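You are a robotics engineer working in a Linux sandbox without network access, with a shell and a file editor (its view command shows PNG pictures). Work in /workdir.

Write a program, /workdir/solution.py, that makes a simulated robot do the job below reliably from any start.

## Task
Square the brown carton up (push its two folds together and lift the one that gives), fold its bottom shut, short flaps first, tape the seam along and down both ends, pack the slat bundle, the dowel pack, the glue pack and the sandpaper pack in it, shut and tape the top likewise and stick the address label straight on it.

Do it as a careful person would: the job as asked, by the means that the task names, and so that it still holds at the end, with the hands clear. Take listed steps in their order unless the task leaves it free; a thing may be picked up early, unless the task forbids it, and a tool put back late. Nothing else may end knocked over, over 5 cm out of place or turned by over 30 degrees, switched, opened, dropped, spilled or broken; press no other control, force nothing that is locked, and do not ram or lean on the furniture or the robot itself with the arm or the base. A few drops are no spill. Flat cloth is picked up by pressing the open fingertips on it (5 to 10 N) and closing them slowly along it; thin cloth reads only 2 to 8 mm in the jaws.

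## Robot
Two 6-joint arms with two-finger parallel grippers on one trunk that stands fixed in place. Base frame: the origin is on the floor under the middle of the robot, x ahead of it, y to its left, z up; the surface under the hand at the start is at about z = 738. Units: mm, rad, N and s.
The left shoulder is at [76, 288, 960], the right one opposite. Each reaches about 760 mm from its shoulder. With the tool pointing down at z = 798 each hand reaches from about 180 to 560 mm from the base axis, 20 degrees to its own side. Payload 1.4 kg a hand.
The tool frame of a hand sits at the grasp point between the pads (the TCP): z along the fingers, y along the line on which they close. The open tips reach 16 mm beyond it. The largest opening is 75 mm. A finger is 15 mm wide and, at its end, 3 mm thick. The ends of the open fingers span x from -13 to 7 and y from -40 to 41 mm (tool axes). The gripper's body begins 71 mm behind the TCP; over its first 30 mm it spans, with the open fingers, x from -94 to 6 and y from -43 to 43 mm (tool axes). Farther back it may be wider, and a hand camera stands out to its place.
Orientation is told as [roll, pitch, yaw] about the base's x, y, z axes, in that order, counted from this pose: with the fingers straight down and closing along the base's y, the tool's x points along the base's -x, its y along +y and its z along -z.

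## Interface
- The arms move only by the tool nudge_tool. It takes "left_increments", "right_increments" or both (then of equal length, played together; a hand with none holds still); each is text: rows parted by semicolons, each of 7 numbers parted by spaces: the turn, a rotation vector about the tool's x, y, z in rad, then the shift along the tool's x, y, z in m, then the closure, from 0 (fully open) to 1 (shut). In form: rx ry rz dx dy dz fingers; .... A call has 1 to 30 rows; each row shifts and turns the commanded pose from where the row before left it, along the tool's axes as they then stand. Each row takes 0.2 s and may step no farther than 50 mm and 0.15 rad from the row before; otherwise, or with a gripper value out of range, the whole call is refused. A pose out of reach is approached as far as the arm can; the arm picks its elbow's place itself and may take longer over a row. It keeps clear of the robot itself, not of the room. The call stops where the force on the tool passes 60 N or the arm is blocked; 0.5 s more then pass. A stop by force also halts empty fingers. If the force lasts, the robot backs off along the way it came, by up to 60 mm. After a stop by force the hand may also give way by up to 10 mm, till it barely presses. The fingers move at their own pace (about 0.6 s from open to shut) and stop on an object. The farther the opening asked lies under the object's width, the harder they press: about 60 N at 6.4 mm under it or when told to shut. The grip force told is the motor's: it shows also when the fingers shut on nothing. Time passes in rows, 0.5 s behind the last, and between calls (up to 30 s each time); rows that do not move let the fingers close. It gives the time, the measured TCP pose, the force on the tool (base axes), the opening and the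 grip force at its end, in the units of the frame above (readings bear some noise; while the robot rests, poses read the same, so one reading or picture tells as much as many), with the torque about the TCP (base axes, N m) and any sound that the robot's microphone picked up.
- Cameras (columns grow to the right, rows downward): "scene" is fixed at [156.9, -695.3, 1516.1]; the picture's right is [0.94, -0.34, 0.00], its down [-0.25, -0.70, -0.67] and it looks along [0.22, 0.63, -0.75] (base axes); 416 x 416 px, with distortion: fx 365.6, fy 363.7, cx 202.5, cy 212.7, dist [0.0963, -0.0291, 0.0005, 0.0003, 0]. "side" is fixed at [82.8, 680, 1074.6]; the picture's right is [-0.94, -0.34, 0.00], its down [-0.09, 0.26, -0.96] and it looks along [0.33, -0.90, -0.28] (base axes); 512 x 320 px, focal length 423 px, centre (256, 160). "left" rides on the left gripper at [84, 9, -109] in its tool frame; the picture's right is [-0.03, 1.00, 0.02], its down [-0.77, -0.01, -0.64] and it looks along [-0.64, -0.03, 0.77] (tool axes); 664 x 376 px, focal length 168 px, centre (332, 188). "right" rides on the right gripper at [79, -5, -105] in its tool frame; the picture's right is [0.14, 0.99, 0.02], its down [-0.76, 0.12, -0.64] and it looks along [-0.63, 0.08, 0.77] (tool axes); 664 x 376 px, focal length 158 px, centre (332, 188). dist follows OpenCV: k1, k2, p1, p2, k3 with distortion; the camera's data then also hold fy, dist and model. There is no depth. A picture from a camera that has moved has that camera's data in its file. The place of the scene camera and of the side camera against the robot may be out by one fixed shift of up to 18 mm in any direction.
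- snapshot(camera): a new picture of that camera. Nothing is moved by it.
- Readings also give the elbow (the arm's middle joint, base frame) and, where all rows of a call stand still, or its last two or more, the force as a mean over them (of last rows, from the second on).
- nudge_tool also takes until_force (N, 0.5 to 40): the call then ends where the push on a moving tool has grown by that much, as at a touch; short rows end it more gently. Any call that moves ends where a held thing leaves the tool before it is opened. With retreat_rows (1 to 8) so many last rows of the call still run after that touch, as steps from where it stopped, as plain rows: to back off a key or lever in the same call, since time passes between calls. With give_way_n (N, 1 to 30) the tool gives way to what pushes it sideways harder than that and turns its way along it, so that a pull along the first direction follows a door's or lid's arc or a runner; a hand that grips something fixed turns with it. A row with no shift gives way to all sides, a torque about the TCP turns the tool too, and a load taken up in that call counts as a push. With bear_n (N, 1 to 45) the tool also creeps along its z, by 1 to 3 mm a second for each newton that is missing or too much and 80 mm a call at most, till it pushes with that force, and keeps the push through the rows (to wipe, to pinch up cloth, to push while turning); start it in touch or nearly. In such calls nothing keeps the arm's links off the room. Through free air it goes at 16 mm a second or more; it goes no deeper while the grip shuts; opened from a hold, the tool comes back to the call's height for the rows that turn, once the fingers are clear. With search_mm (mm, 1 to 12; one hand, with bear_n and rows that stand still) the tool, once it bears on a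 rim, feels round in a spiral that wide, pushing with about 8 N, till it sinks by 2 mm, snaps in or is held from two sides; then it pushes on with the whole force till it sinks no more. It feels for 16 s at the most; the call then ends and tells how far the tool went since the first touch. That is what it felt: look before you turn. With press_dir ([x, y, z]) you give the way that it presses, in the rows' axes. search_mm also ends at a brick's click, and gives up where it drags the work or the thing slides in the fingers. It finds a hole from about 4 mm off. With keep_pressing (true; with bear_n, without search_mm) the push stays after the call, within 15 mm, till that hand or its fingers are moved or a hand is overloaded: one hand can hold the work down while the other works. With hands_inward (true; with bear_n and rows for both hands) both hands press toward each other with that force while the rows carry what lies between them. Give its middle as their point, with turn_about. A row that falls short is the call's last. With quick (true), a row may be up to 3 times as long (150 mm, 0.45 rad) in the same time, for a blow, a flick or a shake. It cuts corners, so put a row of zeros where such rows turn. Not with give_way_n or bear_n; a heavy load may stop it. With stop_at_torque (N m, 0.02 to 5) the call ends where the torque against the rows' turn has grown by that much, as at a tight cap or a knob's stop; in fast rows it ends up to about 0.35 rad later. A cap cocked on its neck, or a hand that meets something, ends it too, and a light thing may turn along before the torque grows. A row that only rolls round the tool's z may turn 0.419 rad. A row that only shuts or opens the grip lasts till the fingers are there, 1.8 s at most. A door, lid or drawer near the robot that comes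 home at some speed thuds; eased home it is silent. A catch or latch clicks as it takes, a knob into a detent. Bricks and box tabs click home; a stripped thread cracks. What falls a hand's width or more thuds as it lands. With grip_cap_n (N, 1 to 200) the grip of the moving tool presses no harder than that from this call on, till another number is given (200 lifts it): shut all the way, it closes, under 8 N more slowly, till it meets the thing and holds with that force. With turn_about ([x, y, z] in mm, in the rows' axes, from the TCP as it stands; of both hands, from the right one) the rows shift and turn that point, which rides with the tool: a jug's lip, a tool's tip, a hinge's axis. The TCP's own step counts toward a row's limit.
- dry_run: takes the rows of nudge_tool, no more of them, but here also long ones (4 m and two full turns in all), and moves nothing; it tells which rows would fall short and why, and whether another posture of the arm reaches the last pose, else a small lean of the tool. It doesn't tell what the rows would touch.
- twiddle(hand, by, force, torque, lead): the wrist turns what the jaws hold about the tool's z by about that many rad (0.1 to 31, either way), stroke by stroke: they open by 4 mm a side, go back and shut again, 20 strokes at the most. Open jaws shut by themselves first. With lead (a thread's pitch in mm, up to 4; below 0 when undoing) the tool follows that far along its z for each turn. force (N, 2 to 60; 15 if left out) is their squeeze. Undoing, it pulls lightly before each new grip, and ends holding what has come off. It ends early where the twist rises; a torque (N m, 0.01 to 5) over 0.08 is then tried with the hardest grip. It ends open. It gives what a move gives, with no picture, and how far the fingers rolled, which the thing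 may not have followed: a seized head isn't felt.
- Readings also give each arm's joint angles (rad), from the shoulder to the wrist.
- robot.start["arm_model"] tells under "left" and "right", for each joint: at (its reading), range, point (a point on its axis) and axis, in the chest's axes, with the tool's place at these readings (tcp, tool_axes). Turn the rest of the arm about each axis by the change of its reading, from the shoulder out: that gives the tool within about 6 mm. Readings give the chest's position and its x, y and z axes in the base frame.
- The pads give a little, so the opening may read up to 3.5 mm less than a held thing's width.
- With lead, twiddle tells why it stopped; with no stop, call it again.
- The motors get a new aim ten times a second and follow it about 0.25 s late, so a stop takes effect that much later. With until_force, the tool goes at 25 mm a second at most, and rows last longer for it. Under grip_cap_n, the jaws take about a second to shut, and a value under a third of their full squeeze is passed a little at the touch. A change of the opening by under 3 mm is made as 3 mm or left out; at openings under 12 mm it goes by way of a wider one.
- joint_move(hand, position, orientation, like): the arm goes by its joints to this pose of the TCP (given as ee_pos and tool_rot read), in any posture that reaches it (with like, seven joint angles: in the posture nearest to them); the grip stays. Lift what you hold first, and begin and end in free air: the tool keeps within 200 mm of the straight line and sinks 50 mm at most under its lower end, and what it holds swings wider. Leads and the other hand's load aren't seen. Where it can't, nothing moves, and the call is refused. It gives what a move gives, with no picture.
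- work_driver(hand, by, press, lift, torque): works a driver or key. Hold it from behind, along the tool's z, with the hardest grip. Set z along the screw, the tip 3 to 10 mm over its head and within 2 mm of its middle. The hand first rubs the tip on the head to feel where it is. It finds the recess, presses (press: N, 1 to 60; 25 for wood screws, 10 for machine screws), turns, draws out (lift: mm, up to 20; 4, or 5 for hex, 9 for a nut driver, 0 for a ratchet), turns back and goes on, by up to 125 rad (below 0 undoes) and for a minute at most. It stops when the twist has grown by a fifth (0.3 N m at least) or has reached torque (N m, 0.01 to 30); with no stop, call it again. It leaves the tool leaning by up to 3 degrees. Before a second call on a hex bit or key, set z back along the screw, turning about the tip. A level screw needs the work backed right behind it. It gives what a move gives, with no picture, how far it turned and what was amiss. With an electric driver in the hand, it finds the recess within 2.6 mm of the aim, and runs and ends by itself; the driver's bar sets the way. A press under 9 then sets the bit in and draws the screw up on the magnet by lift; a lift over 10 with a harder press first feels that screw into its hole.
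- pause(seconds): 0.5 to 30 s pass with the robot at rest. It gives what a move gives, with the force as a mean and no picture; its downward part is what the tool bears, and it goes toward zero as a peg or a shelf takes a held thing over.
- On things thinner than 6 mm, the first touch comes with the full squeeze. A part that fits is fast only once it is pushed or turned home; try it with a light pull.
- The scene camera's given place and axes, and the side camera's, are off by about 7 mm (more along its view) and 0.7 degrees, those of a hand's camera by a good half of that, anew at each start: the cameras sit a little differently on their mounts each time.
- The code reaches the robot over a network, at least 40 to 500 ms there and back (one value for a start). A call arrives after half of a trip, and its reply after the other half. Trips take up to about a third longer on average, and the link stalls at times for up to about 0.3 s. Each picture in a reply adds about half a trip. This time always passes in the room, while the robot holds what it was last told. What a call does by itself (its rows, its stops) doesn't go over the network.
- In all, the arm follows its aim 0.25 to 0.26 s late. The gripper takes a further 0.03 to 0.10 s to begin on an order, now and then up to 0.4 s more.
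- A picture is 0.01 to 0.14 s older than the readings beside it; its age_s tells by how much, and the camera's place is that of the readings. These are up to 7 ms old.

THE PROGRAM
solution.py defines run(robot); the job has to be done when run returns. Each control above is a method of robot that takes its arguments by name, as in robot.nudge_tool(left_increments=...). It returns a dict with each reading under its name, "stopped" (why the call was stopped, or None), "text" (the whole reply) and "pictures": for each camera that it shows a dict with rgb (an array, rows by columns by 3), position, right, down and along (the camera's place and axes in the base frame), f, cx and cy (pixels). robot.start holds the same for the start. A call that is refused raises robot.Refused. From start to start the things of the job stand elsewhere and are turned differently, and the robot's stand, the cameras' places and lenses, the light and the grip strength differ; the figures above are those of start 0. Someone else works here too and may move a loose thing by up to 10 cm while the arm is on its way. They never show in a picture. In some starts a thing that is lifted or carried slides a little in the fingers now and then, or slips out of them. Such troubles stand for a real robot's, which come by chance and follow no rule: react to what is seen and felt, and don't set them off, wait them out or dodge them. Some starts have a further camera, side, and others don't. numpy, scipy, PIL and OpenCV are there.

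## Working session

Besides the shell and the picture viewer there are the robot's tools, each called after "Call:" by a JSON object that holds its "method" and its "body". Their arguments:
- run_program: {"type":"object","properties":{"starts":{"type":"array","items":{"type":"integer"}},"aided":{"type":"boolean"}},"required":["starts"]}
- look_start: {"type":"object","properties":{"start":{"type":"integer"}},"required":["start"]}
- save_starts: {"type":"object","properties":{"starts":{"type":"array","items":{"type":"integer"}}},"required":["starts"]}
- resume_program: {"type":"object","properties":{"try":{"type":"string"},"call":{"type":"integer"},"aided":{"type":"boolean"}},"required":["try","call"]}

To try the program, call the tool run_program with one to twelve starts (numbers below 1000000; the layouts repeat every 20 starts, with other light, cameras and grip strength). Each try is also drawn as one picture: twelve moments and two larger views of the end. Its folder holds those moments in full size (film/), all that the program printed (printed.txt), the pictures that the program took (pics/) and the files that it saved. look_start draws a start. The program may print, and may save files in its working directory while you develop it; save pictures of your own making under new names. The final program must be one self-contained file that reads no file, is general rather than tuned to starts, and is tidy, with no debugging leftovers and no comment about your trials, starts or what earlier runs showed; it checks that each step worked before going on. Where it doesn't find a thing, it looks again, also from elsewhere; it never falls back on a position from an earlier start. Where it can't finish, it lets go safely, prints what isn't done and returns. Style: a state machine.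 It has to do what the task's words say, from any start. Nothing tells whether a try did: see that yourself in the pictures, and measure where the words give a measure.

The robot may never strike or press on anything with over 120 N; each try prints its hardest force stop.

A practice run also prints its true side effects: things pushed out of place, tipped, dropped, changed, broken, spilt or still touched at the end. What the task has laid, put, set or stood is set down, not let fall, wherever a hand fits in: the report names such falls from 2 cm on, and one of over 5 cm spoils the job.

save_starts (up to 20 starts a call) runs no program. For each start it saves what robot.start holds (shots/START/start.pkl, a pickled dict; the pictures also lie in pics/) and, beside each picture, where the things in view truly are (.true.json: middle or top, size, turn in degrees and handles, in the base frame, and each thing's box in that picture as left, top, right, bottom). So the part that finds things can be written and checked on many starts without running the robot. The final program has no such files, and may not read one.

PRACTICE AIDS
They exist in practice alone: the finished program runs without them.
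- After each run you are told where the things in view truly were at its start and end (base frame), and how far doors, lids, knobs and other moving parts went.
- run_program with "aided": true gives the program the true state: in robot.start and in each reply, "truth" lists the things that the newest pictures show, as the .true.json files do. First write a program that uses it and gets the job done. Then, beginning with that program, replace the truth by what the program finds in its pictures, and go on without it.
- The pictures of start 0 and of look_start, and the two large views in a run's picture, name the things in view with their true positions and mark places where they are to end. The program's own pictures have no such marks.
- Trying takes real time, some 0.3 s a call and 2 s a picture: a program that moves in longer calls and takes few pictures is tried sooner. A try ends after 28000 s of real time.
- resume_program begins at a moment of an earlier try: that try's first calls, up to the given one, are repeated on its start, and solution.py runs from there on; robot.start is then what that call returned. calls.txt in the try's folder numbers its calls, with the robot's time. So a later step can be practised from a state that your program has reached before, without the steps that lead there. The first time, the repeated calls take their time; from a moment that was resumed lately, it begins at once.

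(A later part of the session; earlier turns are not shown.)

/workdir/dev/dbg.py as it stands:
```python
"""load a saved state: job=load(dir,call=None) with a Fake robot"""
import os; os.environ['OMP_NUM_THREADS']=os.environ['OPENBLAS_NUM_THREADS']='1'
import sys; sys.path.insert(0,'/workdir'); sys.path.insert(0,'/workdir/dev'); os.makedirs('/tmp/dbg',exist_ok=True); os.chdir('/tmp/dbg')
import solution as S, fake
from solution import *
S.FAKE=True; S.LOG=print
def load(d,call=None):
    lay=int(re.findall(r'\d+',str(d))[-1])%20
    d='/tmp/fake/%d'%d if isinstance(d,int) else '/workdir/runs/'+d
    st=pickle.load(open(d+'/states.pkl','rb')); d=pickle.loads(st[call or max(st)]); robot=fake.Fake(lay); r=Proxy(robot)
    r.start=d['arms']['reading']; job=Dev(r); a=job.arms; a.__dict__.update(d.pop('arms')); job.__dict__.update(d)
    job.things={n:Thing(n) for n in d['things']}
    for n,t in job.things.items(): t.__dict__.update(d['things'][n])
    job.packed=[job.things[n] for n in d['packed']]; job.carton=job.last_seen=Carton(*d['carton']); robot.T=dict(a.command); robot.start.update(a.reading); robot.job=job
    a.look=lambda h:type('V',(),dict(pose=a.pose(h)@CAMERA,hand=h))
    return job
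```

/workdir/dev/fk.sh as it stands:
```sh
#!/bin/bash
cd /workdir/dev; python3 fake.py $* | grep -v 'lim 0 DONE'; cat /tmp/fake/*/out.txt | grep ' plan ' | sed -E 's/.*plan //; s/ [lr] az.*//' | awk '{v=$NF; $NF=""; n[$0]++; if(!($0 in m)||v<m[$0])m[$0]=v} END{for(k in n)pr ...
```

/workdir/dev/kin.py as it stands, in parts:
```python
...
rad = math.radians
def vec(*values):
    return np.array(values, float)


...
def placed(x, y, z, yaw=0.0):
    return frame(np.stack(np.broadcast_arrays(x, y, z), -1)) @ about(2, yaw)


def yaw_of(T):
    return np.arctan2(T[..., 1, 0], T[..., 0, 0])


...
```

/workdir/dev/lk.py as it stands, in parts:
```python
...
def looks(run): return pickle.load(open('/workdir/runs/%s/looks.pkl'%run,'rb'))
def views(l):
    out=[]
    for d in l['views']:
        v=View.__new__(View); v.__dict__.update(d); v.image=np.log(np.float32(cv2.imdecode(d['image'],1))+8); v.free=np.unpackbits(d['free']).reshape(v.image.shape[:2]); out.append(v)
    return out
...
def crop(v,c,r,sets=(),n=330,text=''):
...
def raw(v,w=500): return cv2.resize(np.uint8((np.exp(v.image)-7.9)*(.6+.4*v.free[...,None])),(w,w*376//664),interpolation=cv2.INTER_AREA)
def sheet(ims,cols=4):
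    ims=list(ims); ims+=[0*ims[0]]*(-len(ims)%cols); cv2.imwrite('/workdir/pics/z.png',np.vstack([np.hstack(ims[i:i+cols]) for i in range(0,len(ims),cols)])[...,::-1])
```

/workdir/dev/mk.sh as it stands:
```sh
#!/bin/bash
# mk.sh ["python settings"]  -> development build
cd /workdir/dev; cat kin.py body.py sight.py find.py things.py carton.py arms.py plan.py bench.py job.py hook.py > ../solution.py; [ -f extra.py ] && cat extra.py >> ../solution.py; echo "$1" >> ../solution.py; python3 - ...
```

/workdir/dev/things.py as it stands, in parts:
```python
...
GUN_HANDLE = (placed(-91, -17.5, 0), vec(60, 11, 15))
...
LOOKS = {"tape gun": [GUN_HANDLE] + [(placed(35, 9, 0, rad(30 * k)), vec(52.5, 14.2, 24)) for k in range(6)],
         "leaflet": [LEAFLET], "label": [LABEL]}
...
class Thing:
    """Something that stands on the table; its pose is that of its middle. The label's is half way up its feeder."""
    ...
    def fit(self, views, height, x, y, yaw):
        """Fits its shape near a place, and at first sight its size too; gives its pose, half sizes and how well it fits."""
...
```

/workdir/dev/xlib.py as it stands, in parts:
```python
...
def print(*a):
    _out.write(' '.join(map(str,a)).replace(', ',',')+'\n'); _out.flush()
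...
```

```bash
cd /workdir/dev; cat hook.py; cat a.sh o.sh m.sh lk.py
```

```text
# ================= development harness
import re, pickle, time, traceback, sys, os
np.set_printoptions(precision=0, suppress=True, linewidth=200, floatmode='fixed', formatter={'float':lambda v:'%.0f'%v})
_out=open('out.txt','w')
def LOG(*a): _out.write(' '.join(map(str,a))+'\n'); _out.flush()
def show(c): return 'C(%.0f %.0f y%.0f p%.0f s%.0f|%.0f %.0f %.0f %.0f)'%(c.x,c.y,*np.degrees(c[3:10]))
def xyy(T): return '(%.0f %.0f y%.0f)'%(T[0,3],T[1,3],np.degrees(yaw_of(T)))
def dsc(R): z=R[:3,2]; return 'az%.0f tilt%.0f cam%s'%(np.degrees(math.atan2(z[1],z[0])),np.degrees(math.acos(np.clip(-z[2],-1,1))),R[:3,0]*10)
class Proxy:
    def __init__(s,r): s.r=r; s.n=0; s.start=r.start; s.Refused=r.Refused; s.truth={}; s.fresh={}; s.t=0
    def take(s,r):
        s.n+=1; s.t=r.get('time',s.t); return r
    def snapshot(s,**k):
        r=s.take(s.r.snapshot(**k)); t={t['name'].replace('brown carton ',''):t for t in r.get('truth') or []}; s.truth.update(t); s.fresh.update(t); return r
    def nudge_tool(s,**k):
        r=s.take(s.r.nudge_tool(**k)); s.fresh={}
        extra=[l for l in r['text'].split('\n') if l and not l.startswith(('stops so','time','left_','right_','chest')) and 'joints allow' not in l]
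        if extra: LOG('   >>',s.n,*[e[:150] for e in extra])
        return r
    def pause(s,**k): s.fresh={}; return s.take(s.r.pause(**k))
def true_carton(t,prior,top):
    A=[];B=[]; a=[v for v in (t.get('left wall',{}).get('now'),t.get('right wall',{}).get('now'),180-t['back wall']['now'] if 'back wall' in t else None) if v is not None]
    if not a: return None
    s,c=math.sin(rad(a[0])),math.cos(rad(a[0])); W=dict(front=(87*s,87*c,50.5),back=(-87*s,-87*c,50.5),left=(0,122,46.5),right=(0,-122,46.5))
    for n,(px,py,h) in W.items():
        for e,sg in(('top',1),('bottom',-1)):
            k='%s %s flap'%(n,e)
            if k in t: A.append([px,py,sg*h]); B.append(t[k]['pivot'])
        k=n+' wall' if n!='front' else 'brown carton'
        if k in t: A.append([px,py,0]); B.append(t[k]['centre'])
    A=np.array(A,float);B=np.array(B,float)
    if len(A)<3 or np.linalg.svd(A-A.mean(0))[1][1]<20: return None
    R=Rotation.align_vectors(B-B.mean(0),A-A.mean(0))[0].as_matrix(); p=B.mean(0)-R@A.mean(0)
    top=top and R[2,2]>-.7; z=R[:,2]*(1 if top else -1); x=R[:,1]; lying=abs(z[2])<.7
    x=x*np.sign(np.cross(z,x)[2] if lying else x[:2]@(math.cos(prior.yaw),math.sin(prior.yaw))); M=np.column_stack([x,np.cross(z,x),z]).T@R
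    b=M@(*W['back'][:2],0); fl=list(prior[6:10]); miss=[]
    for n,w in W.items():
        d=M@(*w[:2],0); side=(0 if d[0]>0 else 2) if n in('left','right') else (1 if d[1]>0 else 3); k='%s %s flap'%(n,'top' if top else 'bottom')
        if k in t: fl[side]=rad(t[k]['now'])
        else: miss.append(side)
    tilt=np.degrees(max(abs(x[2]),abs(z[2]) if lying else math.acos(min(z[2],1))))
    other=[round(v['now']) for k,v in t.items() if ('bottom' if top else 'top')+' flap' in k and abs(v['now']-90*top)>6]
    return Carton(p[0],p[1],prior.floor,math.atan2(x[1],x[0]),SQUARE*lying,math.atan(b[0]/b[1]),*fl,SQUARE*top),miss,('TILT %.0f '%tilt if tilt>4 else '')+('other %s'%other if other else '')
class Dev(Job):
    looks=[]
    def truth(s):
        r=s.arms.robot; return true_carton(r.fresh,s.carton,bool(s.carton.other_flaps))
    def see_carton(s,views,*a,**k):
        r=s.arms.robot; who=sys._getframe(1).f_code.co_name; prior=s.carton
        if FAKE: return True
        t=s.truth()
        if t is None and r.truth: r.snapshot(camera='scene'); t=s.truth()
        if SAVE: Dev.looks.append(dict(call=r.n,who=who,state=s.state,prior=tuple(prior),truth=t and tuple(t[0]),miss=t and t[1],note=t and t[2],views=[dict(v.__dict__,image=cv2.imencode('.png',np.uint8(np.exp(v.image)-7.5))[1],free=np.packbits(v.free)) for v in views]))
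        if TRUE_CARTON:
            ok=t is not None
            if ok: s.carton=t[0]
            LOG('  ',r.n,who,show(s.carton),*(t[1:] if ok else ['NONE']))
        else:
            ok=Job.see_carton(s,views,*a,**k); bad=False
            if t:
                d=np.array(s.carton)-t[0]; d[3]=wrap(d[3],math.pi); d[[6+i for i in t[1]]]=0
                if max(t[0].flap1,t[0].flap3)>.3: d[[6,8]]=0
                bad=np.hypot(*d[:2])>9 or np.abs(d[3:6]).max()>.07 or np.abs(d[6:10]).max()>.2 and s.state!='tape' or 'TILT' in t[2]
            LOG('  ',r.n,who,show(s.carton),NOTE.pop(),*([] if ok else ['!! FAILED']),*(['!! true',show(t[0]),t[2]] if bad else []))
        return ok
    def see_thing(s,thing,views,reach):
        if FAKE: return True
        b=thing.pose; ok=Job.see_thing(s,thing,views,reach); t=s.arms.robot.fresh.get({'tape gun':'red tape gun','label':'address label'}.get(thing.name,thing.name))
        if SAVE: Dev.looks.append(dict(call=s.arms.robot.n,who='thing',name=thing.name,prior=b,half=thing.half,truth=t,views=[dict(v.__dict__,image=cv2.imencode('.png',np.uint8(np.exp(v.image)-7.5))[1],free=np.packbits(v.free)) for v in views]))
        LOG('  ',s.arms.robot.n,'see',thing.name[:5],len(views),ok,xyy(thing.pose),'d%.0f'%apart(b,thing.pose),*(['err',np.r_[thing.pose[:2,3]-t['centre'][:2],np.degrees(wrap(yaw_of(thing.pose)-rad(t['yaw']),SQUARE))]] if t else []),NOTE.pop()); return ok
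    def see_label(s,views,near): return near if FAKE else Job.see_label(s,views,near)
    def plan(s,options,scenes,purpose):
        t=time.process_time(); ways=Job.plan(s,options,scenes,purpose)
        LOG('  ',s.arms.robot.n,'plan',purpose,'%.0f'%LAST[0],*['%s %s'%(h[0],dsc(options[h].poses[w,1])) for h,w in ways.items()]); return ways
    def choose_places(s):
        f=FAKE and '/tmp/fake/%d/places.pkl'%s.arms.robot.r.layout
        if f and os.path.exists(f): s.places=pickle.load(open(f,'rb')); return s.clear_space
        r=Job.choose_places(s)
        if f: pickle.dump(s.places,open(f,'wb'))
        return r
    def take_stock(s,views):
        if not FAKE:
            try: Job.take_stock(s,views)
            finally: Dev.looks.append(dict(call=s.arms.robot.n,who='survey',truth=dict(s.arms.robot.truth),floor=s.floor,table=s.table,views=[dict(v.__dict__,image=cv2.imencode('.png',np.uint8(np.exp(v.image)-7.5))[1],free=np.packbits(v.free)) for v in views]))
            T=s.arms.robot.truth; LOG('   found',*['%s %.0f/%.2f'%(n[:4],np.linalg.norm(t.pose[:2,3]-T[k]['centre'][:2]),t.clarity) for n,t in s.things.items() for k in [{'tape gun':'red tape gun','label':'address label'}.get(n,n)] if k in T],'floor err %.1f'%(s.floor+11.5-T['slat bundle']['centre'][2]) if T else ''); return
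        s.table,th=pickle.load(open('/workdir/dev/found.pkl','rb'))[s.arms.robot.r.layout]; s.floor=s.table[2,3]+50
        for n,(p,h) in th.items(): k=s.things[n]=Thing(n); k.pose,k.half=p,h
        s.carton=s.last_seen=Carton(0,0,s.floor,0,SQUARE,rad(88)).moved(s.things.pop('flat carton').pose)
def why(hand,T,boxes,opening=0,carried=NO_BALLS,other=None):
    q,m=joints_for(hand,T); b=arm_balls(hand,q,opening,carried); g=np.array([gap_to_box(b,*x)[0] for x in boxes]); i,j=np.unravel_index(g.argmin(),g.shape)
    LOG('     why',hand,T[:3,3],dsc(T),'q',np.round(q,2).tolist(),'m %.2f self %.0f box %d ball %d gap %.0f'%(m,gap_to_self(hand,b)[0],i,j-len(carried),g.min()),'' if other is None else 'other %.0f'%gap_between(b,other)[0])
_moves=open('moves.txt','w'); _play=Arms.play; FLOOR=[0]
def play(s,tracks,**k):
    try: _play(s,tracks,**k)
    finally: _moves.write('%d '%s.robot.n+' | '.join('%s %s e%s F%s w%.0f'%(h[0],s.tip(h)-FLOOR[0]*EZ,s.tip(h)-apply(s.aimed[h],TIP),vec(*s.reading[h+'_force']),s.width(h)) for h in HANDS if h in tracks or np.linalg.norm(s.reading[h+'_force'])>4)+'\n'); _moves.flush()
Arms.play=play
_route=Arms.route
def route(s,h,g,b,alone=False):
    p=_route(s,h,g,b,alone)
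    if not p:
        for T in (s.aimed[h],g): why(h,T,b,s.width(h),s.carried[h],s.balls(OTHER[h]))
    return p
Arms.route=route
NOTE=[]; LAST=[0]; _choose=choose
def choose(*a):
    r=_choose(*a); LAST[0]=r[0]; return r
def dump(job):
    d=dict(job.__dict__); d['arms']={k:v for k,v in job.arms.__dict__.items() if k not in('robot','look')}; d['things']={n:t.__dict__ for n,t in job.things.items()}; d['packed']=[t.name for t in job.packed]; d['carton']=job.carton and tuple(job.carton); d['held']={}; d['views']=[]; d['lost']=[]; d['last_seen']=d['interrupted']=None
    return pickle.dumps(d)
def PEEK(job,*cams):
    if FAKE: return
    r=job.arms.robot
    for c in cams or ('scene',):
        try: r.snapshot(camera=c)
        except r.Refused: r.snapshot(camera='scene')
    t=job.truth(); LOG('     peek',r.n,*([show(t[0]),t[2]] if t else []),*[job.arms.tip(h)-(0,0,job.floor) for h in HANDS],*([{k:v for k,v in r.fresh.get('address label',{}).items() if k not in('name','box','size')}] if 'label' in job.state else []))
def pack_views(views): return [dict(v.__dict__,image=cv2.imencode('.png',np.uint8(np.exp(v.image)-7.5))[1],free=np.packbits(v.free)) for v in views]
def TRUE_LABEL(job,near,views):
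    r=job.arms.robot; t=r.fresh.get('address label'); Dev.looks.append(dict(call=r.n,who='label',near=near,truth=t,views=pack_views(views)))
    return t and 'true %s tilt %d'%(xyy(inverse(near)@placed(*t['centre'],yaw_of(near)+wrap(rad(t['yaw']+90)-yaw_of(near),math.pi))),t['tilt'])
def TROUBLE(job,n,e):
    LOG('TROUBLE',job.arms.robot.n,n,e,'%.0f'%LAST[0],'>'.join(f.name for f in traceback.extract_tb(e.__traceback__)[2:]))
    if job.carton and not isinstance(e,Moved): PEEK(job)
def run(robot):
    global FAKE
    FAKE=type(robot).__name__=='Fake'; r=Proxy(robot); states={}; Dev.looks=[]
    if RESUME:
        d=pickle.loads(pickle.load(open(RESUME[0]+'/states.pkl','rb'))[RESUME[1]]); r.start=d['arms']['reading']; job=Dev(r); a=job.arms; a.__dict__.update(d.pop('arms')); job.__dict__.update(d); r.n=RESUME[1]
        job.things={n:Thing(n) for n in d['things']}
        for n,t in job.things.items(): t.__dict__.update(d['things'][n])
        job.packed=[job.things[n] for n in d['packed']]; job.carton=job.last_seen=Carton(*d['carton']); job.setbacks.clear(); job.visits.clear(); state=getattr(job,RESUME[2] or job.state)
        if FAKE: robot.T=dict(a.command); robot.start.update(a.reading)
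    else: job=Dev(r); state=job.survey
    if FAKE: robot.job=job; job.arms.look=lambda h:type('V',(),dict(pose=job.arms.pose(h)@CAMERA,hand=h,project=lambda p:p,colours=lambda p:p,shows=lambda p:p[...,0]<0))
    try:
        while state:
            FLOOR[0]=job.floor; n=job.state=state.__name__
            if n!='recover': states.setdefault(r.n,dump(job))
            LOG('==',n,'call',r.n,'t %.0f cpu %.0f'%(r.t,time.process_time()))
            if n==STOP[0] and job.strips>=STOP[1] or max(job.setbacks.values(),default=0)>=TROUBLES or job.visits[n]>(30 if n in("stand_up","recover") else 15): LOG('STOP',n); break
            state=job.advance(state)
            if n=='choose_places': LOG('   floor %.1f'%job.floor,show(job.carton),*[k+xyy(T) for k,T in job.places.items()])
        else: LOG('DONE')
    except Exception: LOG('CRASH',traceback.format_exc()[-900:])
    pickle.dump(states,open('states.pkl','wb'))
    if SAVE and not FAKE: pickle.dump(Dev.looks,open('looks.pkl','wb'))
RESUME=None; STOP=('',0); TROUBLES=3; TRUE_CARTON=False; SAVE=True
#!/bin/bash
# a.sh RUN: anomalies only
for d in /workdir/runs/$1*; do echo "## $(basename $d) $(grep '^==' $d/out.txt | awk '{c[$2]++; l=$2" "$4" t"$6} END{print l, "sq"c["square"],"su"c["stand_up"],"fs"c["fold_short"],"fl"c["fold_long"],"tp"c["tape"],"tr"c["turn_round"],"to"c["tip_over"]}') $(tail -1 $d/out.txt | cut -c1-60)"; grep -e TROUBLE -e '!!' -e BARE -e CRASH -e thud -e Error $d/out.txt | sed -e 's/^ *//' -e 's|-0\b|0|g' -e 's/TROUBLE/T/' | cut -c1-150 | head -${2:-8}; done
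#!/bin/bash
# o.sh RUN [FROMCALL]: compact log of all starts of a run
for d in /workdir/runs/$1*; do echo "## $(basename $d)"; awk -v f=${2:-0} '{ if ($1=="==") c=$4; if (c>=f) print }' $d/out.txt | sed -e 's/ cam\[[^]]*\]//g' -e 's/ t [0-9]* cpu.*//' -e 's/^ *//' -e 's/ call / /' | grep -v '^== clear_space' | grep -v -e 'plan move the.*[ek] [0-9]' -e 'see .* True .* d[0-9] ' -e ' glance C' | sed -e 's|-0\b|0|g' | cut -c1-170; done
#!/bin/bash
# m.sh RUNDIR FROM TO
awk -v a=$2 -v b=$3 '$1>=a && $1<=b' /workdir/runs/$1/moves.txt | sed -e 's/ w0//g' -e 's/-0\b/0/g'
"""looks loader: L=looks('051_start0'); views(l); crop(); sheet()"""
from dbg import *
import glob
def looks(run): return pickle.load(open('/workdir/runs/%s/looks.pkl'%run,'rb'))
def views(l):
    out=[]
    for d in l['views']:
        v=View.__new__(View); v.__dict__.update(d); v.image=np.log(np.float32(cv2.imdecode(d['image'],1))+8); v.free=np.unpackbits(d['free']).reshape(v.image.shape[:2]); out.append(v)
    return out
def stack(boxes): return np.array([b[0] for b in boxes]),np.array([b[1] for b in boxes])
def crop(v,c,r,sets=(),n=330,text=''):
    c=np.asarray(c,float); eye=v.pose[:3,3]; R=aim(c-eye,EZ); g=np.linspace(-r,r,n); X,Y=np.meshgrid(g,g); px=v.project(c+X[...,None]*R[:,1]-Y[...,None]*R[:,0])
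    im=np.ascontiguousarray(np.uint8(255*(np.clip(np.exp(v.colours(px))-8,0,255)/255*(.5+.5*v.shows(px))[...,None])**.8))
    for boxes,col in sets:
        poses,halves=stack(boxes)
        b,_,u=edge_points(halves,r/20); P=np.einsum('nab,nb->na',poses[b,:3,:3],halves[b]*u)+poses[b,:3,3]; P=P[first_hit(eye,P-eye,poses,halves)>.998]
        d=(P-eye)@R; d=d[d[:,2]>1]; d=d[:,:2]/d[:,2:]*np.linalg.norm(c-eye)/r*(n-1)/2
        for a,bb in d[np.abs(d).max(1)<n/2-1]: im[int(n/2-a),int(n/2+bb)]=col
    cv2.putText(im,text,(3,14),0,.45,(255,255,0),1); return im
def raw(v,w=500): return cv2.resize(np.uint8((np.exp(v.image)-7.9)*(.6+.4*v.free[...,None])),(w,w*376//664),interpolation=cv2.INTER_AREA)
def sheet(ims,cols=4):
    ims=list(ims); ims+=[0*ims[0]]*(-len(ims)%cols); cv2.imwrite('/workdir/pics/z.png',np.vstack([np.hstack(ims[i:i+cols]) for i in range(0,len(ims),cols)])[...,::-1])
```

```bash
cd /workdir/dev; cat find.py carton.py; ./mk.sh ""; ./fk.sh 3 5
```

```text
# ---------------------------------------------------------------- fitting shapes made of boxes to pictures
def first_hit(eye, rays, poses, halves):
    """How many of its own lengths each ray goes before it meets a box."""
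    start = np.einsum("ba,bac->bc", eye - poses[:, :3, 3], poses[:, :3, :3])[:, None]
    slowness = 1 / (rays @ poses[:, :3, :3] + 1e-9)
    middle, span = -start * slowness, halves[:, None] * np.abs(slowness)
    near, far = (middle - span).max(-1), (middle + span).min(-1)
    return np.where((near < far) & (far > 0), near, np.inf).min(0)


def edge_points(halves, spacing):
    """Points along the edges of boxes: the box, the edge's axis and the place in half sizes."""
    rows = np.array([(box, axis, *np.roll(((2 * k + 1) / n - 1, u, v), axis))
                     for (box, axis), n in np.ndenumerate(np.int32(2 * halves / spacing + 0.5))
                     for k in range(n) for u in (-1, 1) for v in (-1, 1)])
    return rows[:, 0].astype(int), rows[:, 1].astype(int), rows[:, 2:]


OFFSETS = np.arange(-16, 17)
VIEW_PLAY = 2.0                         # mm by which a view may be out of place


def bell(shifts, width):
    return np.exp(-0.5 * ((OFFSETS - np.reshape(shifts, (-1, 1))) / width) ** 2) / (math.sqrt(2 * math.pi) * width)


class Trace(NamedTuple):
    """The pieces of a shape's edges that a view shows, and the odds that each lies so many paces across its way."""
    pieces: np.ndarray
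    across: np.ndarray = np.zeros((0, 3))
    weight: np.ndarray = np.zeros(0)
    odds: np.ndarray = np.zeros((0, len(OFFSETS)))


class Shape:
    """Boxes whose poses and half sizes follow from rows of values. Its tint sets it off from what lies behind it."""

    def __init__(self, boxes, example, tint, spacing, inner_edges):
        self.boxes, self.tint, self.spacing, self.inner_edges = boxes, np.float32(tint), spacing, inner_edges
        self.box, self.axis, self.place = edge_points(boxes(np.array([example]))[1][0], spacing)

    def build(self, rows):
        """For each row, the boxes' poses and half sizes and the middles of the pieces of their edges."""
        poses, halves = self.boxes(np.array(rows))
        own = poses[:, self.box]
        return poses, halves, np.einsum("npab,npb->npa", own[..., :3, :3], self.place * halves[:, self.box]) + own[..., :3, 3]

    def trace(self, view, poses, halves, points, pace):
        eye = view.pose[:3, 3]
        hit = lambda places: first_hit(eye, places - eye, poses, halves)
        ways = poses[self.box, :3, self.axis]
        distance = np.linalg.norm(points - eye, axis=1, keepdims=True)
        across = np.cross((points - eye) / distance, ways)
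        weight = np.linalg.norm(across, axis=1, keepdims=True)
        across /= weight
        pieces = np.flatnonzero(view.shows(view.project(points)))
        pieces = pieces[hit(points[pieces]) > 0.998]
        rim = sum(s * np.isfinite(hit(points[pieces] + 4 * s * across[pieces])) for s in (1, -1))
        if not self.inner_edges:
            outer = (rim != 0) & np.isinf(hit(points[pieces] - rim[:, None] * across[pieces]))
            pieces, rim = pieces[outer], rim[outer]
        if not len(pieces):
            return Trace(pieces)
        points, ways, distance, across, weight = (a[pieces] for a in (points, ways, distance, across, weight))
        middle, sights, rim = view.project(points)[:, None], (points - eye) / distance, rim[:, None]
        along, aside = (view.project(points + way)[:, None] - middle for way in (ways, across))
        pixels = middle + np.float32(pace * np.arange(-18, 19))[:, None] * aside
        colours = sum(view.colours(pixels + k * self.spacing / 4.6 * along) for k in range(-2, 3)) / 5
        grey, tint = colours.mean(-1), colours @ self.tint
        edge = (np.tanh(4 * np.abs(grey[:, 3:-1] - grey[:, 1:-3]))
                + np.tanh(rim * (tint[:, 4:] + tint[:, 3:-1] - tint[:, 1:-3] - tint[:, :-4]))).clip(0) ** 2
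        missing = np.where(rim, 0.2, 0.6)
        # Pieces that lie over one another in the picture share their weight.
        overlap = ((1 - np.abs(across @ sights.T) * distance / 9).clip(0) * (across @ across.T) ** 8
                   * (1 - cdist(sights, sights) * distance / (self.spacing * weight + 1)).clip(0))
        return Trace(pieces, across, weight[:, 0] / overlap.sum(1), missing + (1 - missing) * edge / (edge.mean(1, keepdims=True) + 0.01))

    def evidence(self, rows, views, slack=2.5):
        """How strongly the views speak for each row, with edges that may be off by slack mm, and how many pieces they show."""
        pace, totals = slack / 2, []
        for parts in zip(*self.build(rows)):
            traces = [self.trace(view, *parts, pace) for view in views]
            totals.append(np.sum([(t.weight @ np.log(t.odds @ bell(0, 2)[0]), t.weight.sum()) for t in traces], 0))
        return np.transpose(totals)

    def settle(self, values, spread, views, paces=(3, 1.7, 1)):
        """Draws the edges onto those in the views, and gives the values that do so."""
        count = len(values)
        values, spread, x = np.array(values), np.array(spread), np.zeros(count + 3 * len(views))
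        for pace in paces:
            poses, halves, points = self.build(values + spread * (x[:count] + 0.01 * np.eye(count + 1, count, -1)))
            traces = [self.trace(view, poses[0], halves[0], points[0], pace) for view in views]
            slopes = np.vstack([np.c_[np.einsum("kpa,pa->pk", points[1:, t.pieces] - points[0, t.pieces], t.across) / 0.01,
                                      np.kron(own, VIEW_PLAY * t.across)] for t, own in zip(traces, np.eye(len(views)))]) / pace
            odds, weight, first = np.vstack([t.odds for t in traces]), 0.4 * np.hstack([t.weight for t in traces]), x.copy()
            for width in np.geomspace(3.5, 1.6, 10):
                shifts = slopes @ (x - first)
                shares, misses = (odds - 0.1) * bell(shifts, width), (OFFSETS - shifts[:, None]) / width
                total = shares.sum(1) + 0.1
                pull = (shares * misses).sum(1) / total
                firmness = np.clip(1 + pull ** 2 - ((shares * misses ** 2).sum(1) + 0.1) / total, 0.25, 1)
                x += np.linalg.solve(slopes.T * (weight * firmness) @ slopes / width ** 2 + np.eye(len(x)), slopes.T @ (weight * pull) / width - x)
        return values + spread * x[:count]


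MAP_STEP = 4.0
MAP = np.stack(np.meshgrid(np.arange(-160, 1040, MAP_STEP), np.arange(-880, 800, MAP_STEP), [0.0], indexing="ij"), -1)[:, :, 0]


def colour_map(views, height):
    """The colours on a level plane, mostly from the views that look down most steeply, and where any view sees it."""
    total, weights, points = 0.0, 0.0, MAP + (0, 0, height)
    for view in views:
        pixels = view.project(points)
        weight = view.shows(pixels) * ((view.pose[2, 3] - height) ** 2 / ((points - view.pose[:3, 3]) ** 2).sum(-1)) ** 4
        total, weights = total + weight[..., None] * view.colours(pixels), weights + weight
    return np.float32(total / (weights[..., None] + 1e-12)), weights > 1e-5


def covered(points, boxes, margin=0.0):
    """Which points lie over or under one of these upright boxes."""
    inside = np.zeros(points.shape[:-1], bool)
    for pose, half in boxes:
        inside |= (np.abs((points - pose[:3, 3]) @ pose[:3, :2]) < half[:2] + margin).all(-1)
    return inside


def spots(boxes, image, valid, allowed, yaws):
    """Where (x, y, yaw) the plan of some boxes stands out from what lies round it, and by how much; the best first."""
    size = int(max(np.linalg.norm(np.abs(pose[:2, 3]) + half[:2]) for pose, half in boxes) / MAP_STEP) + 8
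    patch = MAP[:2 * size + 1, :2 * size + 1] - MAP[size, size]
    layers, scores = np.float32(np.dstack([image * valid, image * image * valid, valid])), []
    for yaw in yaws:
        turned, parts = [(about(2, yaw) @ pose, half) for pose, half in boxes], []
        for kernel in (covered(patch, turned, -2), covered(patch, turned, 20) & ~covered(patch, turned, 4)):
            first, second, share = cv2.split(cv2.filter2D(layers, -1, np.float32(kernel / kernel.sum()), borderType=cv2.BORDER_CONSTANT))
            share = np.maximum(share, 1e-3)
            parts.append((first / share, np.sqrt(np.abs(second / share - (first / share) ** 2)), share))
        (inside, uneven, inside_share), (ring, _, ring_share) = parts
        scores.append(np.where(allowed & (inside_share > 0.5) & (ring_share > 0.3), (inside - ring - 0.5 * uneven) * inside_share, -1))
    score, best = np.max(scores, 0), np.argmax(scores, 0)
    least = max(0.5 * score.max(), 0.03)
    while score.max() > least:
        at = np.unravel_index(score.argmax(), score.shape)
        yield (*MAP[at][:2], yaws[best[at]], score[at])
        score[np.linalg.norm(MAP - MAP[at], axis=-1) < 45] = -1


# ---------------------------------------------------------------- the carton
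SQUARE = math.pi / 2
REACH_OF_WALL, HINGE_HEIGHT, FLAP, TOP = (122.0, 87.0), (46.5, 50.5), 86.0, 52.5


class Carton(NamedTuple):
    """Its x runs along the seam and its z toward the end in work. That end points up, or sideways at a square pitch.

    The sides are numbered round z from +x, so 0 and 2 bear the short flaps. A flap's angle grows as it is folded in."""
    x: float
    y: float
    floor: float
    yaw: float
    pitch: float = 0.0
    shear: float = 0.0
    flap0: float = 0.0
    flap1: float = 0.0
    flap2: float = 0.0
    flap3: float = 0.0
    other_flaps: float = 0.0

    def angle(self, side):
        return self[6 + side]

    def folded(self, sides, angle):
        return self._replace(**{f"flap{side}": angle for side in sides})

    def moved(self, place):
        return self._replace(x=place[..., 0, 3], y=place[..., 1, 3], yaw=yaw_of(place))

    def place(self):
        return placed(self.x, self.y, self.floor, self.yaw)

    def pose(self):
        height = ((REACH_OF_WALL[1] * np.cos(self.shear) + 2) * np.abs(np.sin(self.pitch))
                  + (TOP + (FLAP - 2) * np.cos(self.other_flaps)) * np.cos(self.pitch))
        return placed(self.x, self.y, self.floor + height, self.yaw) @ about(0, self.pitch)

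    def hinge(self, side, angle=0.0):
        """The pose of a flap at this angle: x out of its outer face, z from the middle of the hinge to its edge."""
        reach, height = REACH_OF_WALL[side % 2], HINGE_HEIGHT[side % 2]
        wall = (placed(reach * np.sin(self.shear), reach * np.cos(self.shear), height, SQUARE) if side % 2
                else placed(reach, 0, height, -self.shear))
        return self.pose() @ about(2, math.pi * (side // 2)) @ wall @ about(1, -angle)

    def boxes(self, without=()):
        boxes = []
        for side in range(4):
            hinge, width, height = self.hinge(side), REACH_OF_WALL[1 - side % 2], HINGE_HEIGHT[side % 2]
            flap = vec(2, width - 4, FLAP / 2)
            boxes += [(hinge @ placed(0, 0, -height), vec(2, width, height)),
                      (hinge @ placed(0, 0, -2 * height) @ about(1, self.other_flaps) @ placed(0, 0, -FLAP / 2), flap)]
            if side not in without:
                boxes.append((hinge @ about(1, -self.angle(side)) @ placed(0, 0, FLAP / 2), flap))
        return boxes

    def leeway(self, reach):
        """How far each of its values may be off, if its place may be off by reach mm."""
        shear = 0.02 if self.other_flaps else min(reach / 90, 0.4) if self.pitch else 0.06
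        return vec(reach, reach, 1.5, reach / 200, 0, shear, *[0.03 if self.pitch else 0.14] * 4, 0)

    def fit(self, views, reach, tries):
        """The carton near this one that fits the views best, and how well. With tries, its place and flaps are searched for."""
        rng, shape = np.random.default_rng(0), CARTON_SHAPE
        best = lambda rows: Carton(*rows[np.argmax(shape.evidence(rows, views, 3.0)[0] + 2 * np.eye(len(rows))[0])])._replace(floor=self.floor)
        starts = self + self.leeway(reach) * rng.normal(size=(tries, len(self))) * (np.arange(len(self)) < 6)
        if self.pitch and not self.other_flaps:
            starts[::2, 5] = np.radians(rng.uniform(0, 88, len(starts[::2])))
        carton = best([shape.settle(self, self.leeway(10), views)] + [shape.settle(start, self.leeway(40), views, (9, 6, 3.5, 2)) for start in starts])
        for side in (1, 3, 0, 2) if tries and not self.pitch else ():
            if side % 2 or max(carton.flap1, carton.flap3) < rad(15):
                carton = best([carton] + [carton.folded([side], rad(angle)) for angle in range(-12, 95 if side % 2 else 115, 6)])
        carton = Carton(*shape.settle(carton, self.leeway(10), views, (1.7, 1)))
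        own = [shape.evidence([shape.settle(carton, 4.0 * (np.arange(len(self)) < 3), [view], (2, 1))], [view]) for view in views]
        total, seen = np.sum(own, 0)[:, 0]
        return carton._replace(floor=self.floor), total / (seen + 8)


def carton_panels(rows):
    poses, halves = zip(*Carton(*rows.T).boxes())
    return np.stack(poses, 1), np.tile(halves, (len(rows), 1, 1))


CARTON_SHAPE = Shape(carton_panels, Carton(0, 0, 0, 0), (4.2, 1, -5.2), 16, True)
crease a flap 160/13; push it along 111/13; fold the flaps 180/9; pack the slat bundle 20/40; tape the seam 80/13; take the label 20/41; move the slat bundle 19/39; press the label 20/23; pack the glue pack 20/37; move the glue pack 16/33; turn the carton over 20/26; move the carton 44/15; move the dowel pack 17/24; move the sandpaper pack 17/39; pack the dowel pack 20/33; pack the sandpaper pack 20/35; move the tape gun 30/24; 
```

```bash
cd /workdir/dev; for s in 40 41 45 46 51; do echo "# $s"; grep 'see tape' ../runs/060_start$s/out.txt | sed -e 's/^ *//; s/see tape //' | awk '{printf "%s n%s %s %s%s%s%s %s; ", $1,$2,$7,$9,","$10,","$11,"",$13}' | cut -c1-900; echo; done
```

```text
# 40
359 n2 d4 [-2,-3,1] 0.62/0.80; 362 n1 d10 [-6,2,-0] 0.71/0.80; 374 n2 d9 [-0,2,-0] 0.69/0.80; 378 n1 d2 [-1,1,-1] 0.61/0.80; 444 n2 d8 [-3,4,-1] 0.78/0.80; 447 n1 d4 [-0,3,-0] 0.61/0.80; 731 n2 d5 [-1,2,-0] 0.73/0.80; 735 n1 d1 [-1,2,0] 0.63/0.80; 802 n2 d4 [-2,2,-0] 0.71/0.80; 805 n1 d4 [0,2,0] 0.61/0.80; 847 n2 d4 [-2,2,-1] 0.71/0.80; 851 n1 d3 [-3,-0,-0] 0.84/0.80; 863 n2 d2 [-2,1,0] 0.73/0.80; 

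# 41
283 n2 d4 [0,-2,1] 0.77/0.68; 287 n1 d3 [-1,-1,1] 0.73/0.68; 299 n2 d7 [-0,-2,1] 0.75/0.68; 303 n1 d18 [6,-16,-0] 0.39/0.68; 341 n2 d7 [-1,-4,1] 0.68/0.68; 345 n1 d17 [6,-18,0] 0.43/0.68; 382 n2 d16 [0,-1,1] 0.69/0.68; 386 n1 d18 [7,-18,1] 0.46/0.68; 391 n2 d2 [-0,-3,1] 0.66/0.68; 399 n1 d0 [-0,-3,1] 0.36/0.68; 404 n2 d1 [1,-3,1] 0.61/0.68; 412 n1 d16 [7,-17,0] 0.38/0.68; 451 n2 d13 [-0,-3,1] 0.61/0.68; 454 n1 d18 [5,-18,0] 0.39/0.68; 459 n2 d2 [-1,-2,1] 0.68/0.68; 467 n1 d20 [6,-18,-0] 0.47/0.68; 472 n2 d2 [1,-2,1] 0.62/0.68; 480 n1 d20 [3,-18,-1] 0.45/0.68; 485 n2 d1 [0,-2,1] 0.63/0.68; 493 n1 d18 [4,-17,-0] 0.45/0.68; 532 n2 d14 [0,-2,1] 0.65/0.68; 535 n1 d18 [5,-17,-0] 0.43/0.68; 539 n2 d2 [-2,-2,1] 0.63/0.68; 547 n1 d19 [4,-17,-0] 0.47/0.68; 551 n2 d1 [-1,-2,1] 0.67/0.68; 559 n1 d19 [2,-15,-1] 0.48/0.68; 563 n2 d1 [-0,-1,1] 0.68/0.68; 571 n1 d18 [3,-16,-0] 0.48/0.68; 610 n2 d14 [-0,

# 45
313 n2 d1 [-1,2,-0] 0.60/0.73; 317 n1 d2 [1,1,-0] 0.69/0.73; 388 n2 d4 [-0,4,0] 0.67/0.73; 391 n1 d3 [1,2,0] 0.68/0.73; 683 n2 d4 [-1,2,-0] 0.67/0.73; 687 n1 d2 [1,1,-0] 0.67/0.73; 753 n2 d2 [0,0,0] 0.67/0.73; 756 n1 d4 [1,3,-0] 0.67/0.73; 798 n2 d4 [1,3,-0] 0.67/0.73; 

# 46
383 n2 d5 [1,4,-1] 0.74/0.73; 386 n1 d6 [4,2,-0] 0.80/0.73; 398 n2 d6 [1,5,-0] 0.83/0.73; 402 n1 d6 [-2,1,-1] 0.67/0.73; 444 n2 d5 [0,3,0] 0.75/0.73; 447 n1 d5 [-1,1,-1] 0.71/0.73; 488 n2 d4 [1,2,-0] 0.75/0.73; 491 n1 d5 [-2,-0,-1] 0.71/0.73; 532 n2 d5 [-0,2,-1] 0.74/0.73; 535 n1 d5 [-2,0,-1] 0.71/0.73; 602 n2 d6 [-0,6,0] 0.71/0.73; 605 n1 d8 [-2,1,-1] 0.72/0.73; 647 n2 d3 [0,3,-0] 0.77/0.73; 651 n1 d5 [-2,1,-1] 0.71/0.73; 692 n2 d4 [0,5,1] 0.76/0.73; 695 n1 d7 [-3,2,-0] 0.72/0.73; 1063 n2 d7 [-0,3,-0] 0.80/0.73; 1066 n1 d2 [-1,3,-1] 0.71/0.73; 1134 n2 d8 [-1,3,-1] 0.79/0.73; 1137 n1 d1 [-1,3,-1] 0.71/0.73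; 1178 n2 d10 [0,1,0] 0.79/0.73; 1181 n1 d4 [-2,2,-1] 0.70/0.73; 1221 n2 d11 [1,1,-0] 0.87/0.73; 1225 n1 d2 [2,3,0] 0.76/0.73; 1237 n2 d8 [-0,5,0] 0.84/0.73; 1241 n1 d7 [-1,1,-1] 0.72/0.73; 1282 n2 d9 [0,4,0] 0.73/0.73; 1285 n1 d6 [-2,1,-1] 0.73/0.73; 1326 n2 d9 [0,4,-0] 0.72/0.73; 1329

# 51
346 n2 d3 [-2,3,0] 0.70/0.72; 350 n1 d6 [-2,-2,-1] 0.64/0.72; 362 n2 d8 [-3,-1,1] 0.71/0.72; 365 n1 d4 [-1,0,0] 0.65/0.72; 432 n2 d6 [-2,-0,0] 0.70/0.72; 435 n1 d4 [0,-0,-0] 0.62/0.72; 711 n2 d6 [-2,2,-0] 0.79/0.72; 715 n1 d3 [-1,-1,-1] 0.61/0.72; 781 n2 d7 [-2,0,1] 0.73/0.72; 784 n1 d3 [0,1,0] 0.62/0.72; 824 n2 d6 [-2,-1,0] 0.73/0.72; 827 n1 d3 [-0,1,0] 0.63/0.72; 839 n2 d8 [-1,-1,-1] 0.70/0.72; 
```

```bash
cd /workdir/dev; cat dbg.py | head -8; cat > /tmp/g.py <<'E'
import sys; sys.path.insert(0,'/workdir/dev')
from lk import *
ims=[]
for run,c in (('060_start41',303),('060_start40',378)):
    l=[l for l in looks(run) if l['call']==c and l['who']=='thing'][0]
    v=views(l)[0]; t=Thing('tape gun'); t.clarity=.7
    p,h,f=t.fit([v],l['prior'][2,3]-29,*l['prior'][:2,3],yaw_of(l['prior']))
    B=lambda T:[(T@a,b) for a,b in LOOKS['tape gun']]
    ims.append(np.hstack([raw(v,664),crop(v,l['prior'][:3,3],170,[(B(l['prior']),(0,255,0)),(B(p),(0,0,255))],376)]))
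sheet(ims,1)
E
python3 /tmp/g.py
```

```text
"""load a saved state: job=load(dir,call=None) with a Fake robot"""
import os; os.environ['OMP_NUM_THREADS']=os.environ['OPENBLAS_NUM_THREADS']='1'
import sys; sys.path.insert(0,'/workdir'); sys.path.insert(0,'/workdir/dev'); os.makedirs('/tmp/dbg',exist_ok=True); os.chdir('/tmp/dbg')
import solution as S, fake
from solution import *
S.FAKE=True; S.LOG=print
def load(d,call=None):
    lay=int(re.findall(r'\d+',str(d))[-1])%20
```

View /workdir/pics/z.png

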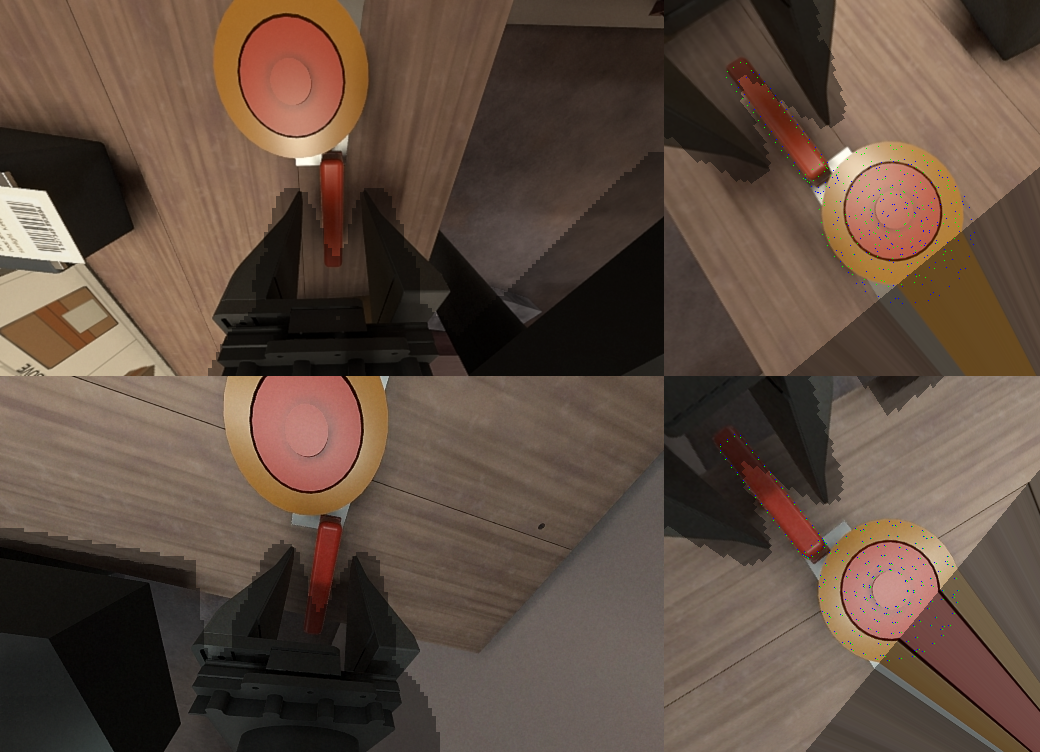

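```bash
cd /workdir/dev; cat > /tmp/g.py <<'E'
import sys; sys.path.insert(0,'/workdir/dev')
from lk import *
LL={s:[l for l in looks('060_start%d'%s) if l['who']=='thing' and l['name']=='tape gun' and l['truth']][:8] for s in (40,41,45,46,51)}
for tint in ((1,-.5,-.5),(.7,.4,-1.1),(.5,.8,-1.3),(.3,1.3,-1.6)):
  for hz in (24,27):
    LOOKS['tape gun']=[GUN_HANDLE] + [(placed(35, 9, 0, rad(30 * k)), vec(52.5, 14.2, hz)) for k in range(6)]
    R={1:[],2:[]}
    for s,L in LL.items():
        for l in L:
            t=Thing('tape gun'); t.clarity=.7; t.tint=vec(*tint); V=views(l); tr=l['truth']
            p,h,f=t.fit(V,l['prior'][2,3]-29,*l['prior'][:2,3],yaw_of(l['prior']))
            R[len(V)].append((np.linalg.norm(p[:2,3]-tr['centre'][:2]),f))
    print(tint,hz,*['n%d err %.1f max %.1f fit %.2f min %.2f'%(n,*np.array(r)[:,0].mean(keepdims=True),np.array(r)[:,0].max(),np.array(r)[:,1].mean(),np.array(r)[:,1].min()) for n,r in R.items()])
E
python3 /tmp/g.py; grep -n -e roll -e 'tape \[' -e '== tape' -e heard -e TROUBLE ../runs/060_start41/out.txt | sed -e 's/  */ /g' -e 's/-0\b/0/g' | cut -d: -f2- | cut -c1-110 | sed -n 20,66p
```

```text
(1, -0.5, -0.5) 24 n1 err 4.6 max 18.8 fit 0.63 min 0.39 n2 err 2.8 max 5.1 fit 0.71 min 0.60
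(1, -0.5, -0.5) 27 n1 err 4.8 max 19.5 fit 0.64 min 0.36 n2 err 2.7 max 5.4 fit 0.72 min 0.61
(0.7, 0.4, -1.1) 24 n1 err 2.3 max 5.9 fit 0.81 min 0.69 n2 err 2.8 max 5.1 fit 0.81 min 0.64
(0.7, 0.4, -1.1) 27 n1 err 2.5 max 6.5 fit 0.82 min 0.69 n2 err 2.6 max 5.5 fit 0.82 min 0.68
(0.5, 0.8, -1.3) 24 n1 err 2.3 max 5.9 fit 0.81 min 0.57 n2 err 2.7 max 5.1 fit 0.81 min 0.66
(0.5, 0.8, -1.3) 27 n1 err 2.5 max 7.1 fit 0.82 min 0.61 n2 err 2.7 max 5.5 fit 0.81 min 0.66
(0.3, 1.3, -1.6) 24 n1 err 2.7 max 5.5 fit 0.81 min 0.44 n2 err 3.3 max 8.3 fit 0.75 min 0.52
(0.3, 1.3, -1.6) 27 n1 err 3.0 max 8.1 fit 0.82 min 0.47 n2 err 3.2 max 7.8 fit 0.76 min 0.49
 roll (165, -65) [165 -1 -59] 0 [-76 0 7]
 roll (140, -65) [140 0 -63] 1 [-76 0 7]
 >> 358 heard: rip
 roll (137, -65) [132 1 -62] 0 [-75 -1 8]
 >> 359 heard: rip
 roll (137, -32) [133 -4 -40] 3 [-75 -1 8]
 >> 360 heard: rip
 roll (137, 0) [86 -6 3] 6 [-75 -1 8]
 roll (143, 12) [138 6 15] 3 [-76 0 8]
 roll (140, 36) [138 4 36] 0 [-76 0 7]
 roll (112, 36) [109 0 36] 1 [-76 0 7]
 roll (112, 13) [113 -17 -2] 11 [-76 -1 7]
 roll (70, 13) [77 -5 -3] 14 [-76 -1 6]
 roll (25, 13) [36 1 -3] 13 [-76 -1 6]
 >> 367 heard: snap
 roll (-16, 13) [-6 -1 -2] 13 [-76 -1 6]
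 roll (-12, 50) [-13 14 53] 5 [-76 -1 6]
== tape call 382 t 772 cpu 71
TROUBLE 391 tape the tape gun has moved 19 pick>check_on
== tape call 397 t 801 cpu 74
TROUBLE 404 tape the tape gun has moved 19 pick>check_on
== tape call 410 t 827 cpu 77
 roll (165, -65) [165 -2 -59] 1 [-77 2 8]
 roll (140, -65) [139 2 -60] 0 [-77 2 8]
 >> 425 heard: rip
 roll (137, -65) [135 1 -59] -1 [-76 1 8]
 >> 426 heard: rip
 roll (137, -32) [135 -7 -38] 3 [-76 1 8]
 >> 427 heard: rip
 roll (137, 0) [85 -10 3] 9 [-76 0 7]
 roll (143, 12) [137 7 16] 5 [-77 0 8]
 roll (140, 36) [137 4 37] 2 [-77 0 8]
 roll (112, 36) [110 1 36] 2 [-77 0 8]
 roll (112, 13) [112 -19 -3] 13 [-77 0 8]
 roll (70, 13) [78 -5 -4] 16 [-77 0 8]
 roll (25, 13) [35 0 -3] 16 [-77 0 8]
 >> 434 heard: snap
 roll (-16, 13) [-3 1 -2] 16 [-77 0 8]
 roll (-12, 50) [-14 16 52] 6 [-77 0 8]
 tape [0 -1 -2 -2 -2 64 58 61] unseen 0 BARE
== tape call 451 t 904 cpu 80
TROUBLE 459 tape the tape gun has moved 18 pick>check_on
== tape call 465 t 930 cpu 83
TROUBLE 472 tape the tape gun has moved 19 pick>check_on
== tape call 478 t 956 cpu 85
TROUBLE 485 tape the tape gun has moved 19 pick>check_on
== tape call 491 t 981 cpu 88
```

```bash
cd /workdir/dev; cat > r.sh <<'E'
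#!/bin/bash
# r.sh RUNDIR: one line per tape pass
for d in /workdir/runs/$1*; do echo "# $(basename $d)"; grep -e ' roll' -e 'tape \[' -e heard $d/out.txt | sed -E 's/ +/ /g; s/-0\b/0/g; s/^ roll \([^)]*\) \[([^]]*)\].*/\1,/; s/^ >> [0-9]+ heard: (.).*/\1/' | awk '/tape/{print s " |" $0; s=""; next} {s=s $0 " "}' | cut -d, -f3-5,9-12,14 | sed 's/ unseen 0//'; done
E
chmod +x r.sh; for s in 40 45 46 51; do ./r.sh 060_start$s; done
```

```text
# 060_start40
 135 3 -64, r 136 -3 -40, r 136 -3 -10, r 108 -5 9, r 75 -1 10, r 31 1 11, r -11 1 12, s  | tape [102 101 101 97 99 99 60 62] 
 136 1 -65, r 137 -4 -41, r 136 -2 -9, r 108 -5 9, r 74 -2 9, r 30 0 10, r -9 2 11, s  | tape [106 107 99 104 102 103 56 54] 
 r 134 -1 -65, s 135 -6 -39, r 135 -2 -7, r 109 -7 10, r 74 1 11, r 32 1 11, r -9 1 12, s  | tape [120 112 110 111 104 107 70 70] unseen 2 
 r 137 0 -65, s 137 -6 -38, r 134 1 -3, 110 -10 9, r 75 1 9, r 31 1 10, r -8 2 11, s  | tape [115 114 115 109 106 104 74 72] unseen 2 
# 060_start45
 141 3 -61, r 141 -5 -39, r 99 0 11, r 112 -8 7, r 78 -1 8, r 32 0 9, r -6 1 10, s  | tape [71 67 65 59 53 50 40 38] 
 140 0 -65, r 141 -1 -39, r 104 3 9, 111 -8 7, r 77 -2 8, r 32 1 9, r -6 1 10, s  | tape [69 70 66 60 54 44 70 51] 
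 r 140 2 -62, s 141 -6 -37, r 101 3 9, 112 -11 7, r 74 0 7, r 30 1 9, r -7 1 10, s  | tape [73 69 65 63 54 45 45 41] 
 r 140 0 -65, s 141 -2 -37, r 102 4 10, 111 -12 8, r 76 1 9, r 31 1 10, r -8 2 10, s  | tape [68 66 60 54 47 37 42 33] 
# 060_start46
 136 2 -60, r 136 -7 -38, r 131 1 2, 110 -6 12, r 77 -4 13, r 33 2 12, r -6 2 14, s  | tape [87 76 71 54 34 10 56 47] BARE
 134 0 -59, r 135 -7 -37, r 130 2 4, 111 -9 12, r 78 -2 12, r 35 3 13, r -5 1 13, s  | tape [83 72 68 54 35 10 53 40] BARE
 135 -1 -61, r 135 -8 -39, r 129 2 3, 112 -7 12, r 79 0 12, r 34 1 13, r -5 0 13, s  | tape [82 77 69 52 37 13 50 44] BARE
 137 0 -60, r 137 -7 -39, r 132 1 1, 112 -9 12, r 79 -3 12, r 36 1 13, r -4 2 13, s  | tape [82 77 67 54 34 12 50 45] BARE
 133 -2 -61, r 132 -6 -37, r 118 4 10, 126 -14 4, 127 -9 5, 120 -10 6, 107 -13 7, s  | tape [86 3 58 5 -1 12 54 45] BARE
 135 0 -59, r 134 -5 -36, r 127 1 4, 127 -13 2, 127 -11 4, 119 -10 5, 109 -12 7, s  | tape [87 5 65 68 3 29 54 49] BARE
 135 -2 -60, r 135 -5 -35, r 116 5 11, 121 -11 11, r 91 -4 13, r 40 3 14, r -1 1 13, s  | tape [88 81 75 66 52 32 53 49] 
 r 133 -2 -61, s 134 -5 -35, r 126 1 5, 116 -7 13, r 83 -1 13, r 38 1 13, r 0 1 14, s  | tape [82 76 70 63 46 22 45 42] 
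 r 134 0 -61, s 135 -5 -33, r 126 3 5, 130 -15 0, 135 -28 -19, 138 -30 -21, 129 -42 -21,  | tape [4 -1 -1 -1 -2 55 45 36] BARE
 r 132 0 -61, s 132 -5 -35, r 122 6 8, 132 -24 -11, 134 -28 -22, 131 -31 -23, 122 -39 -21,  | tape [0 -1 -2 -2 0 23 50 42] BARE
 r 133 3 -59, s 134 -7 -35, r 101 3 11, 134 -21 -4, 137 -28 -21, 134 -31 -23, 126 -36 -22,  | tape [4 0 -2 0 -3 49 58 58] BARE
 r 134 2 -61, s 134 -4 -36, 118 6 11, 131 -19 -2, 135 -30 -21, 134 -31 -23, 124 -38 -22,  | tape [14 -1 0 -1 -1 35 68 58] BARE
# 060_start51
 134 0 -64, r 133 -6 -39, r 134 -3 -6, 111 -4 12, r 79 -4 11, r 33 2 12, r -7 0 12, s  | tape [64 65 68 69 71 72 61 59] unseen 2 
 134 0 -64, r 134 -6 -40, r 134 -3 -8, r 109 -7 13, r 76 -3 12, r 31 1 14, r -7 0 14, s  | tape [73 72 73 71 68 66 59 51] 
 r 131 0 -63, s 133 -6 -37, r 130 1 -1, 108 -7 13, r 78 -5 13, r 32 2 14, r -10 2 14, s  | tape [70 69 70 70 69 68 51 42] 
 r 132 -1 -63, s 132 -4 -36, r 124 2 2, 112 -4 14, r 77 0 14, r 33 0 15, r -8 2 16, s  | tape [68 68 73 69 68 66 52 52] 
```

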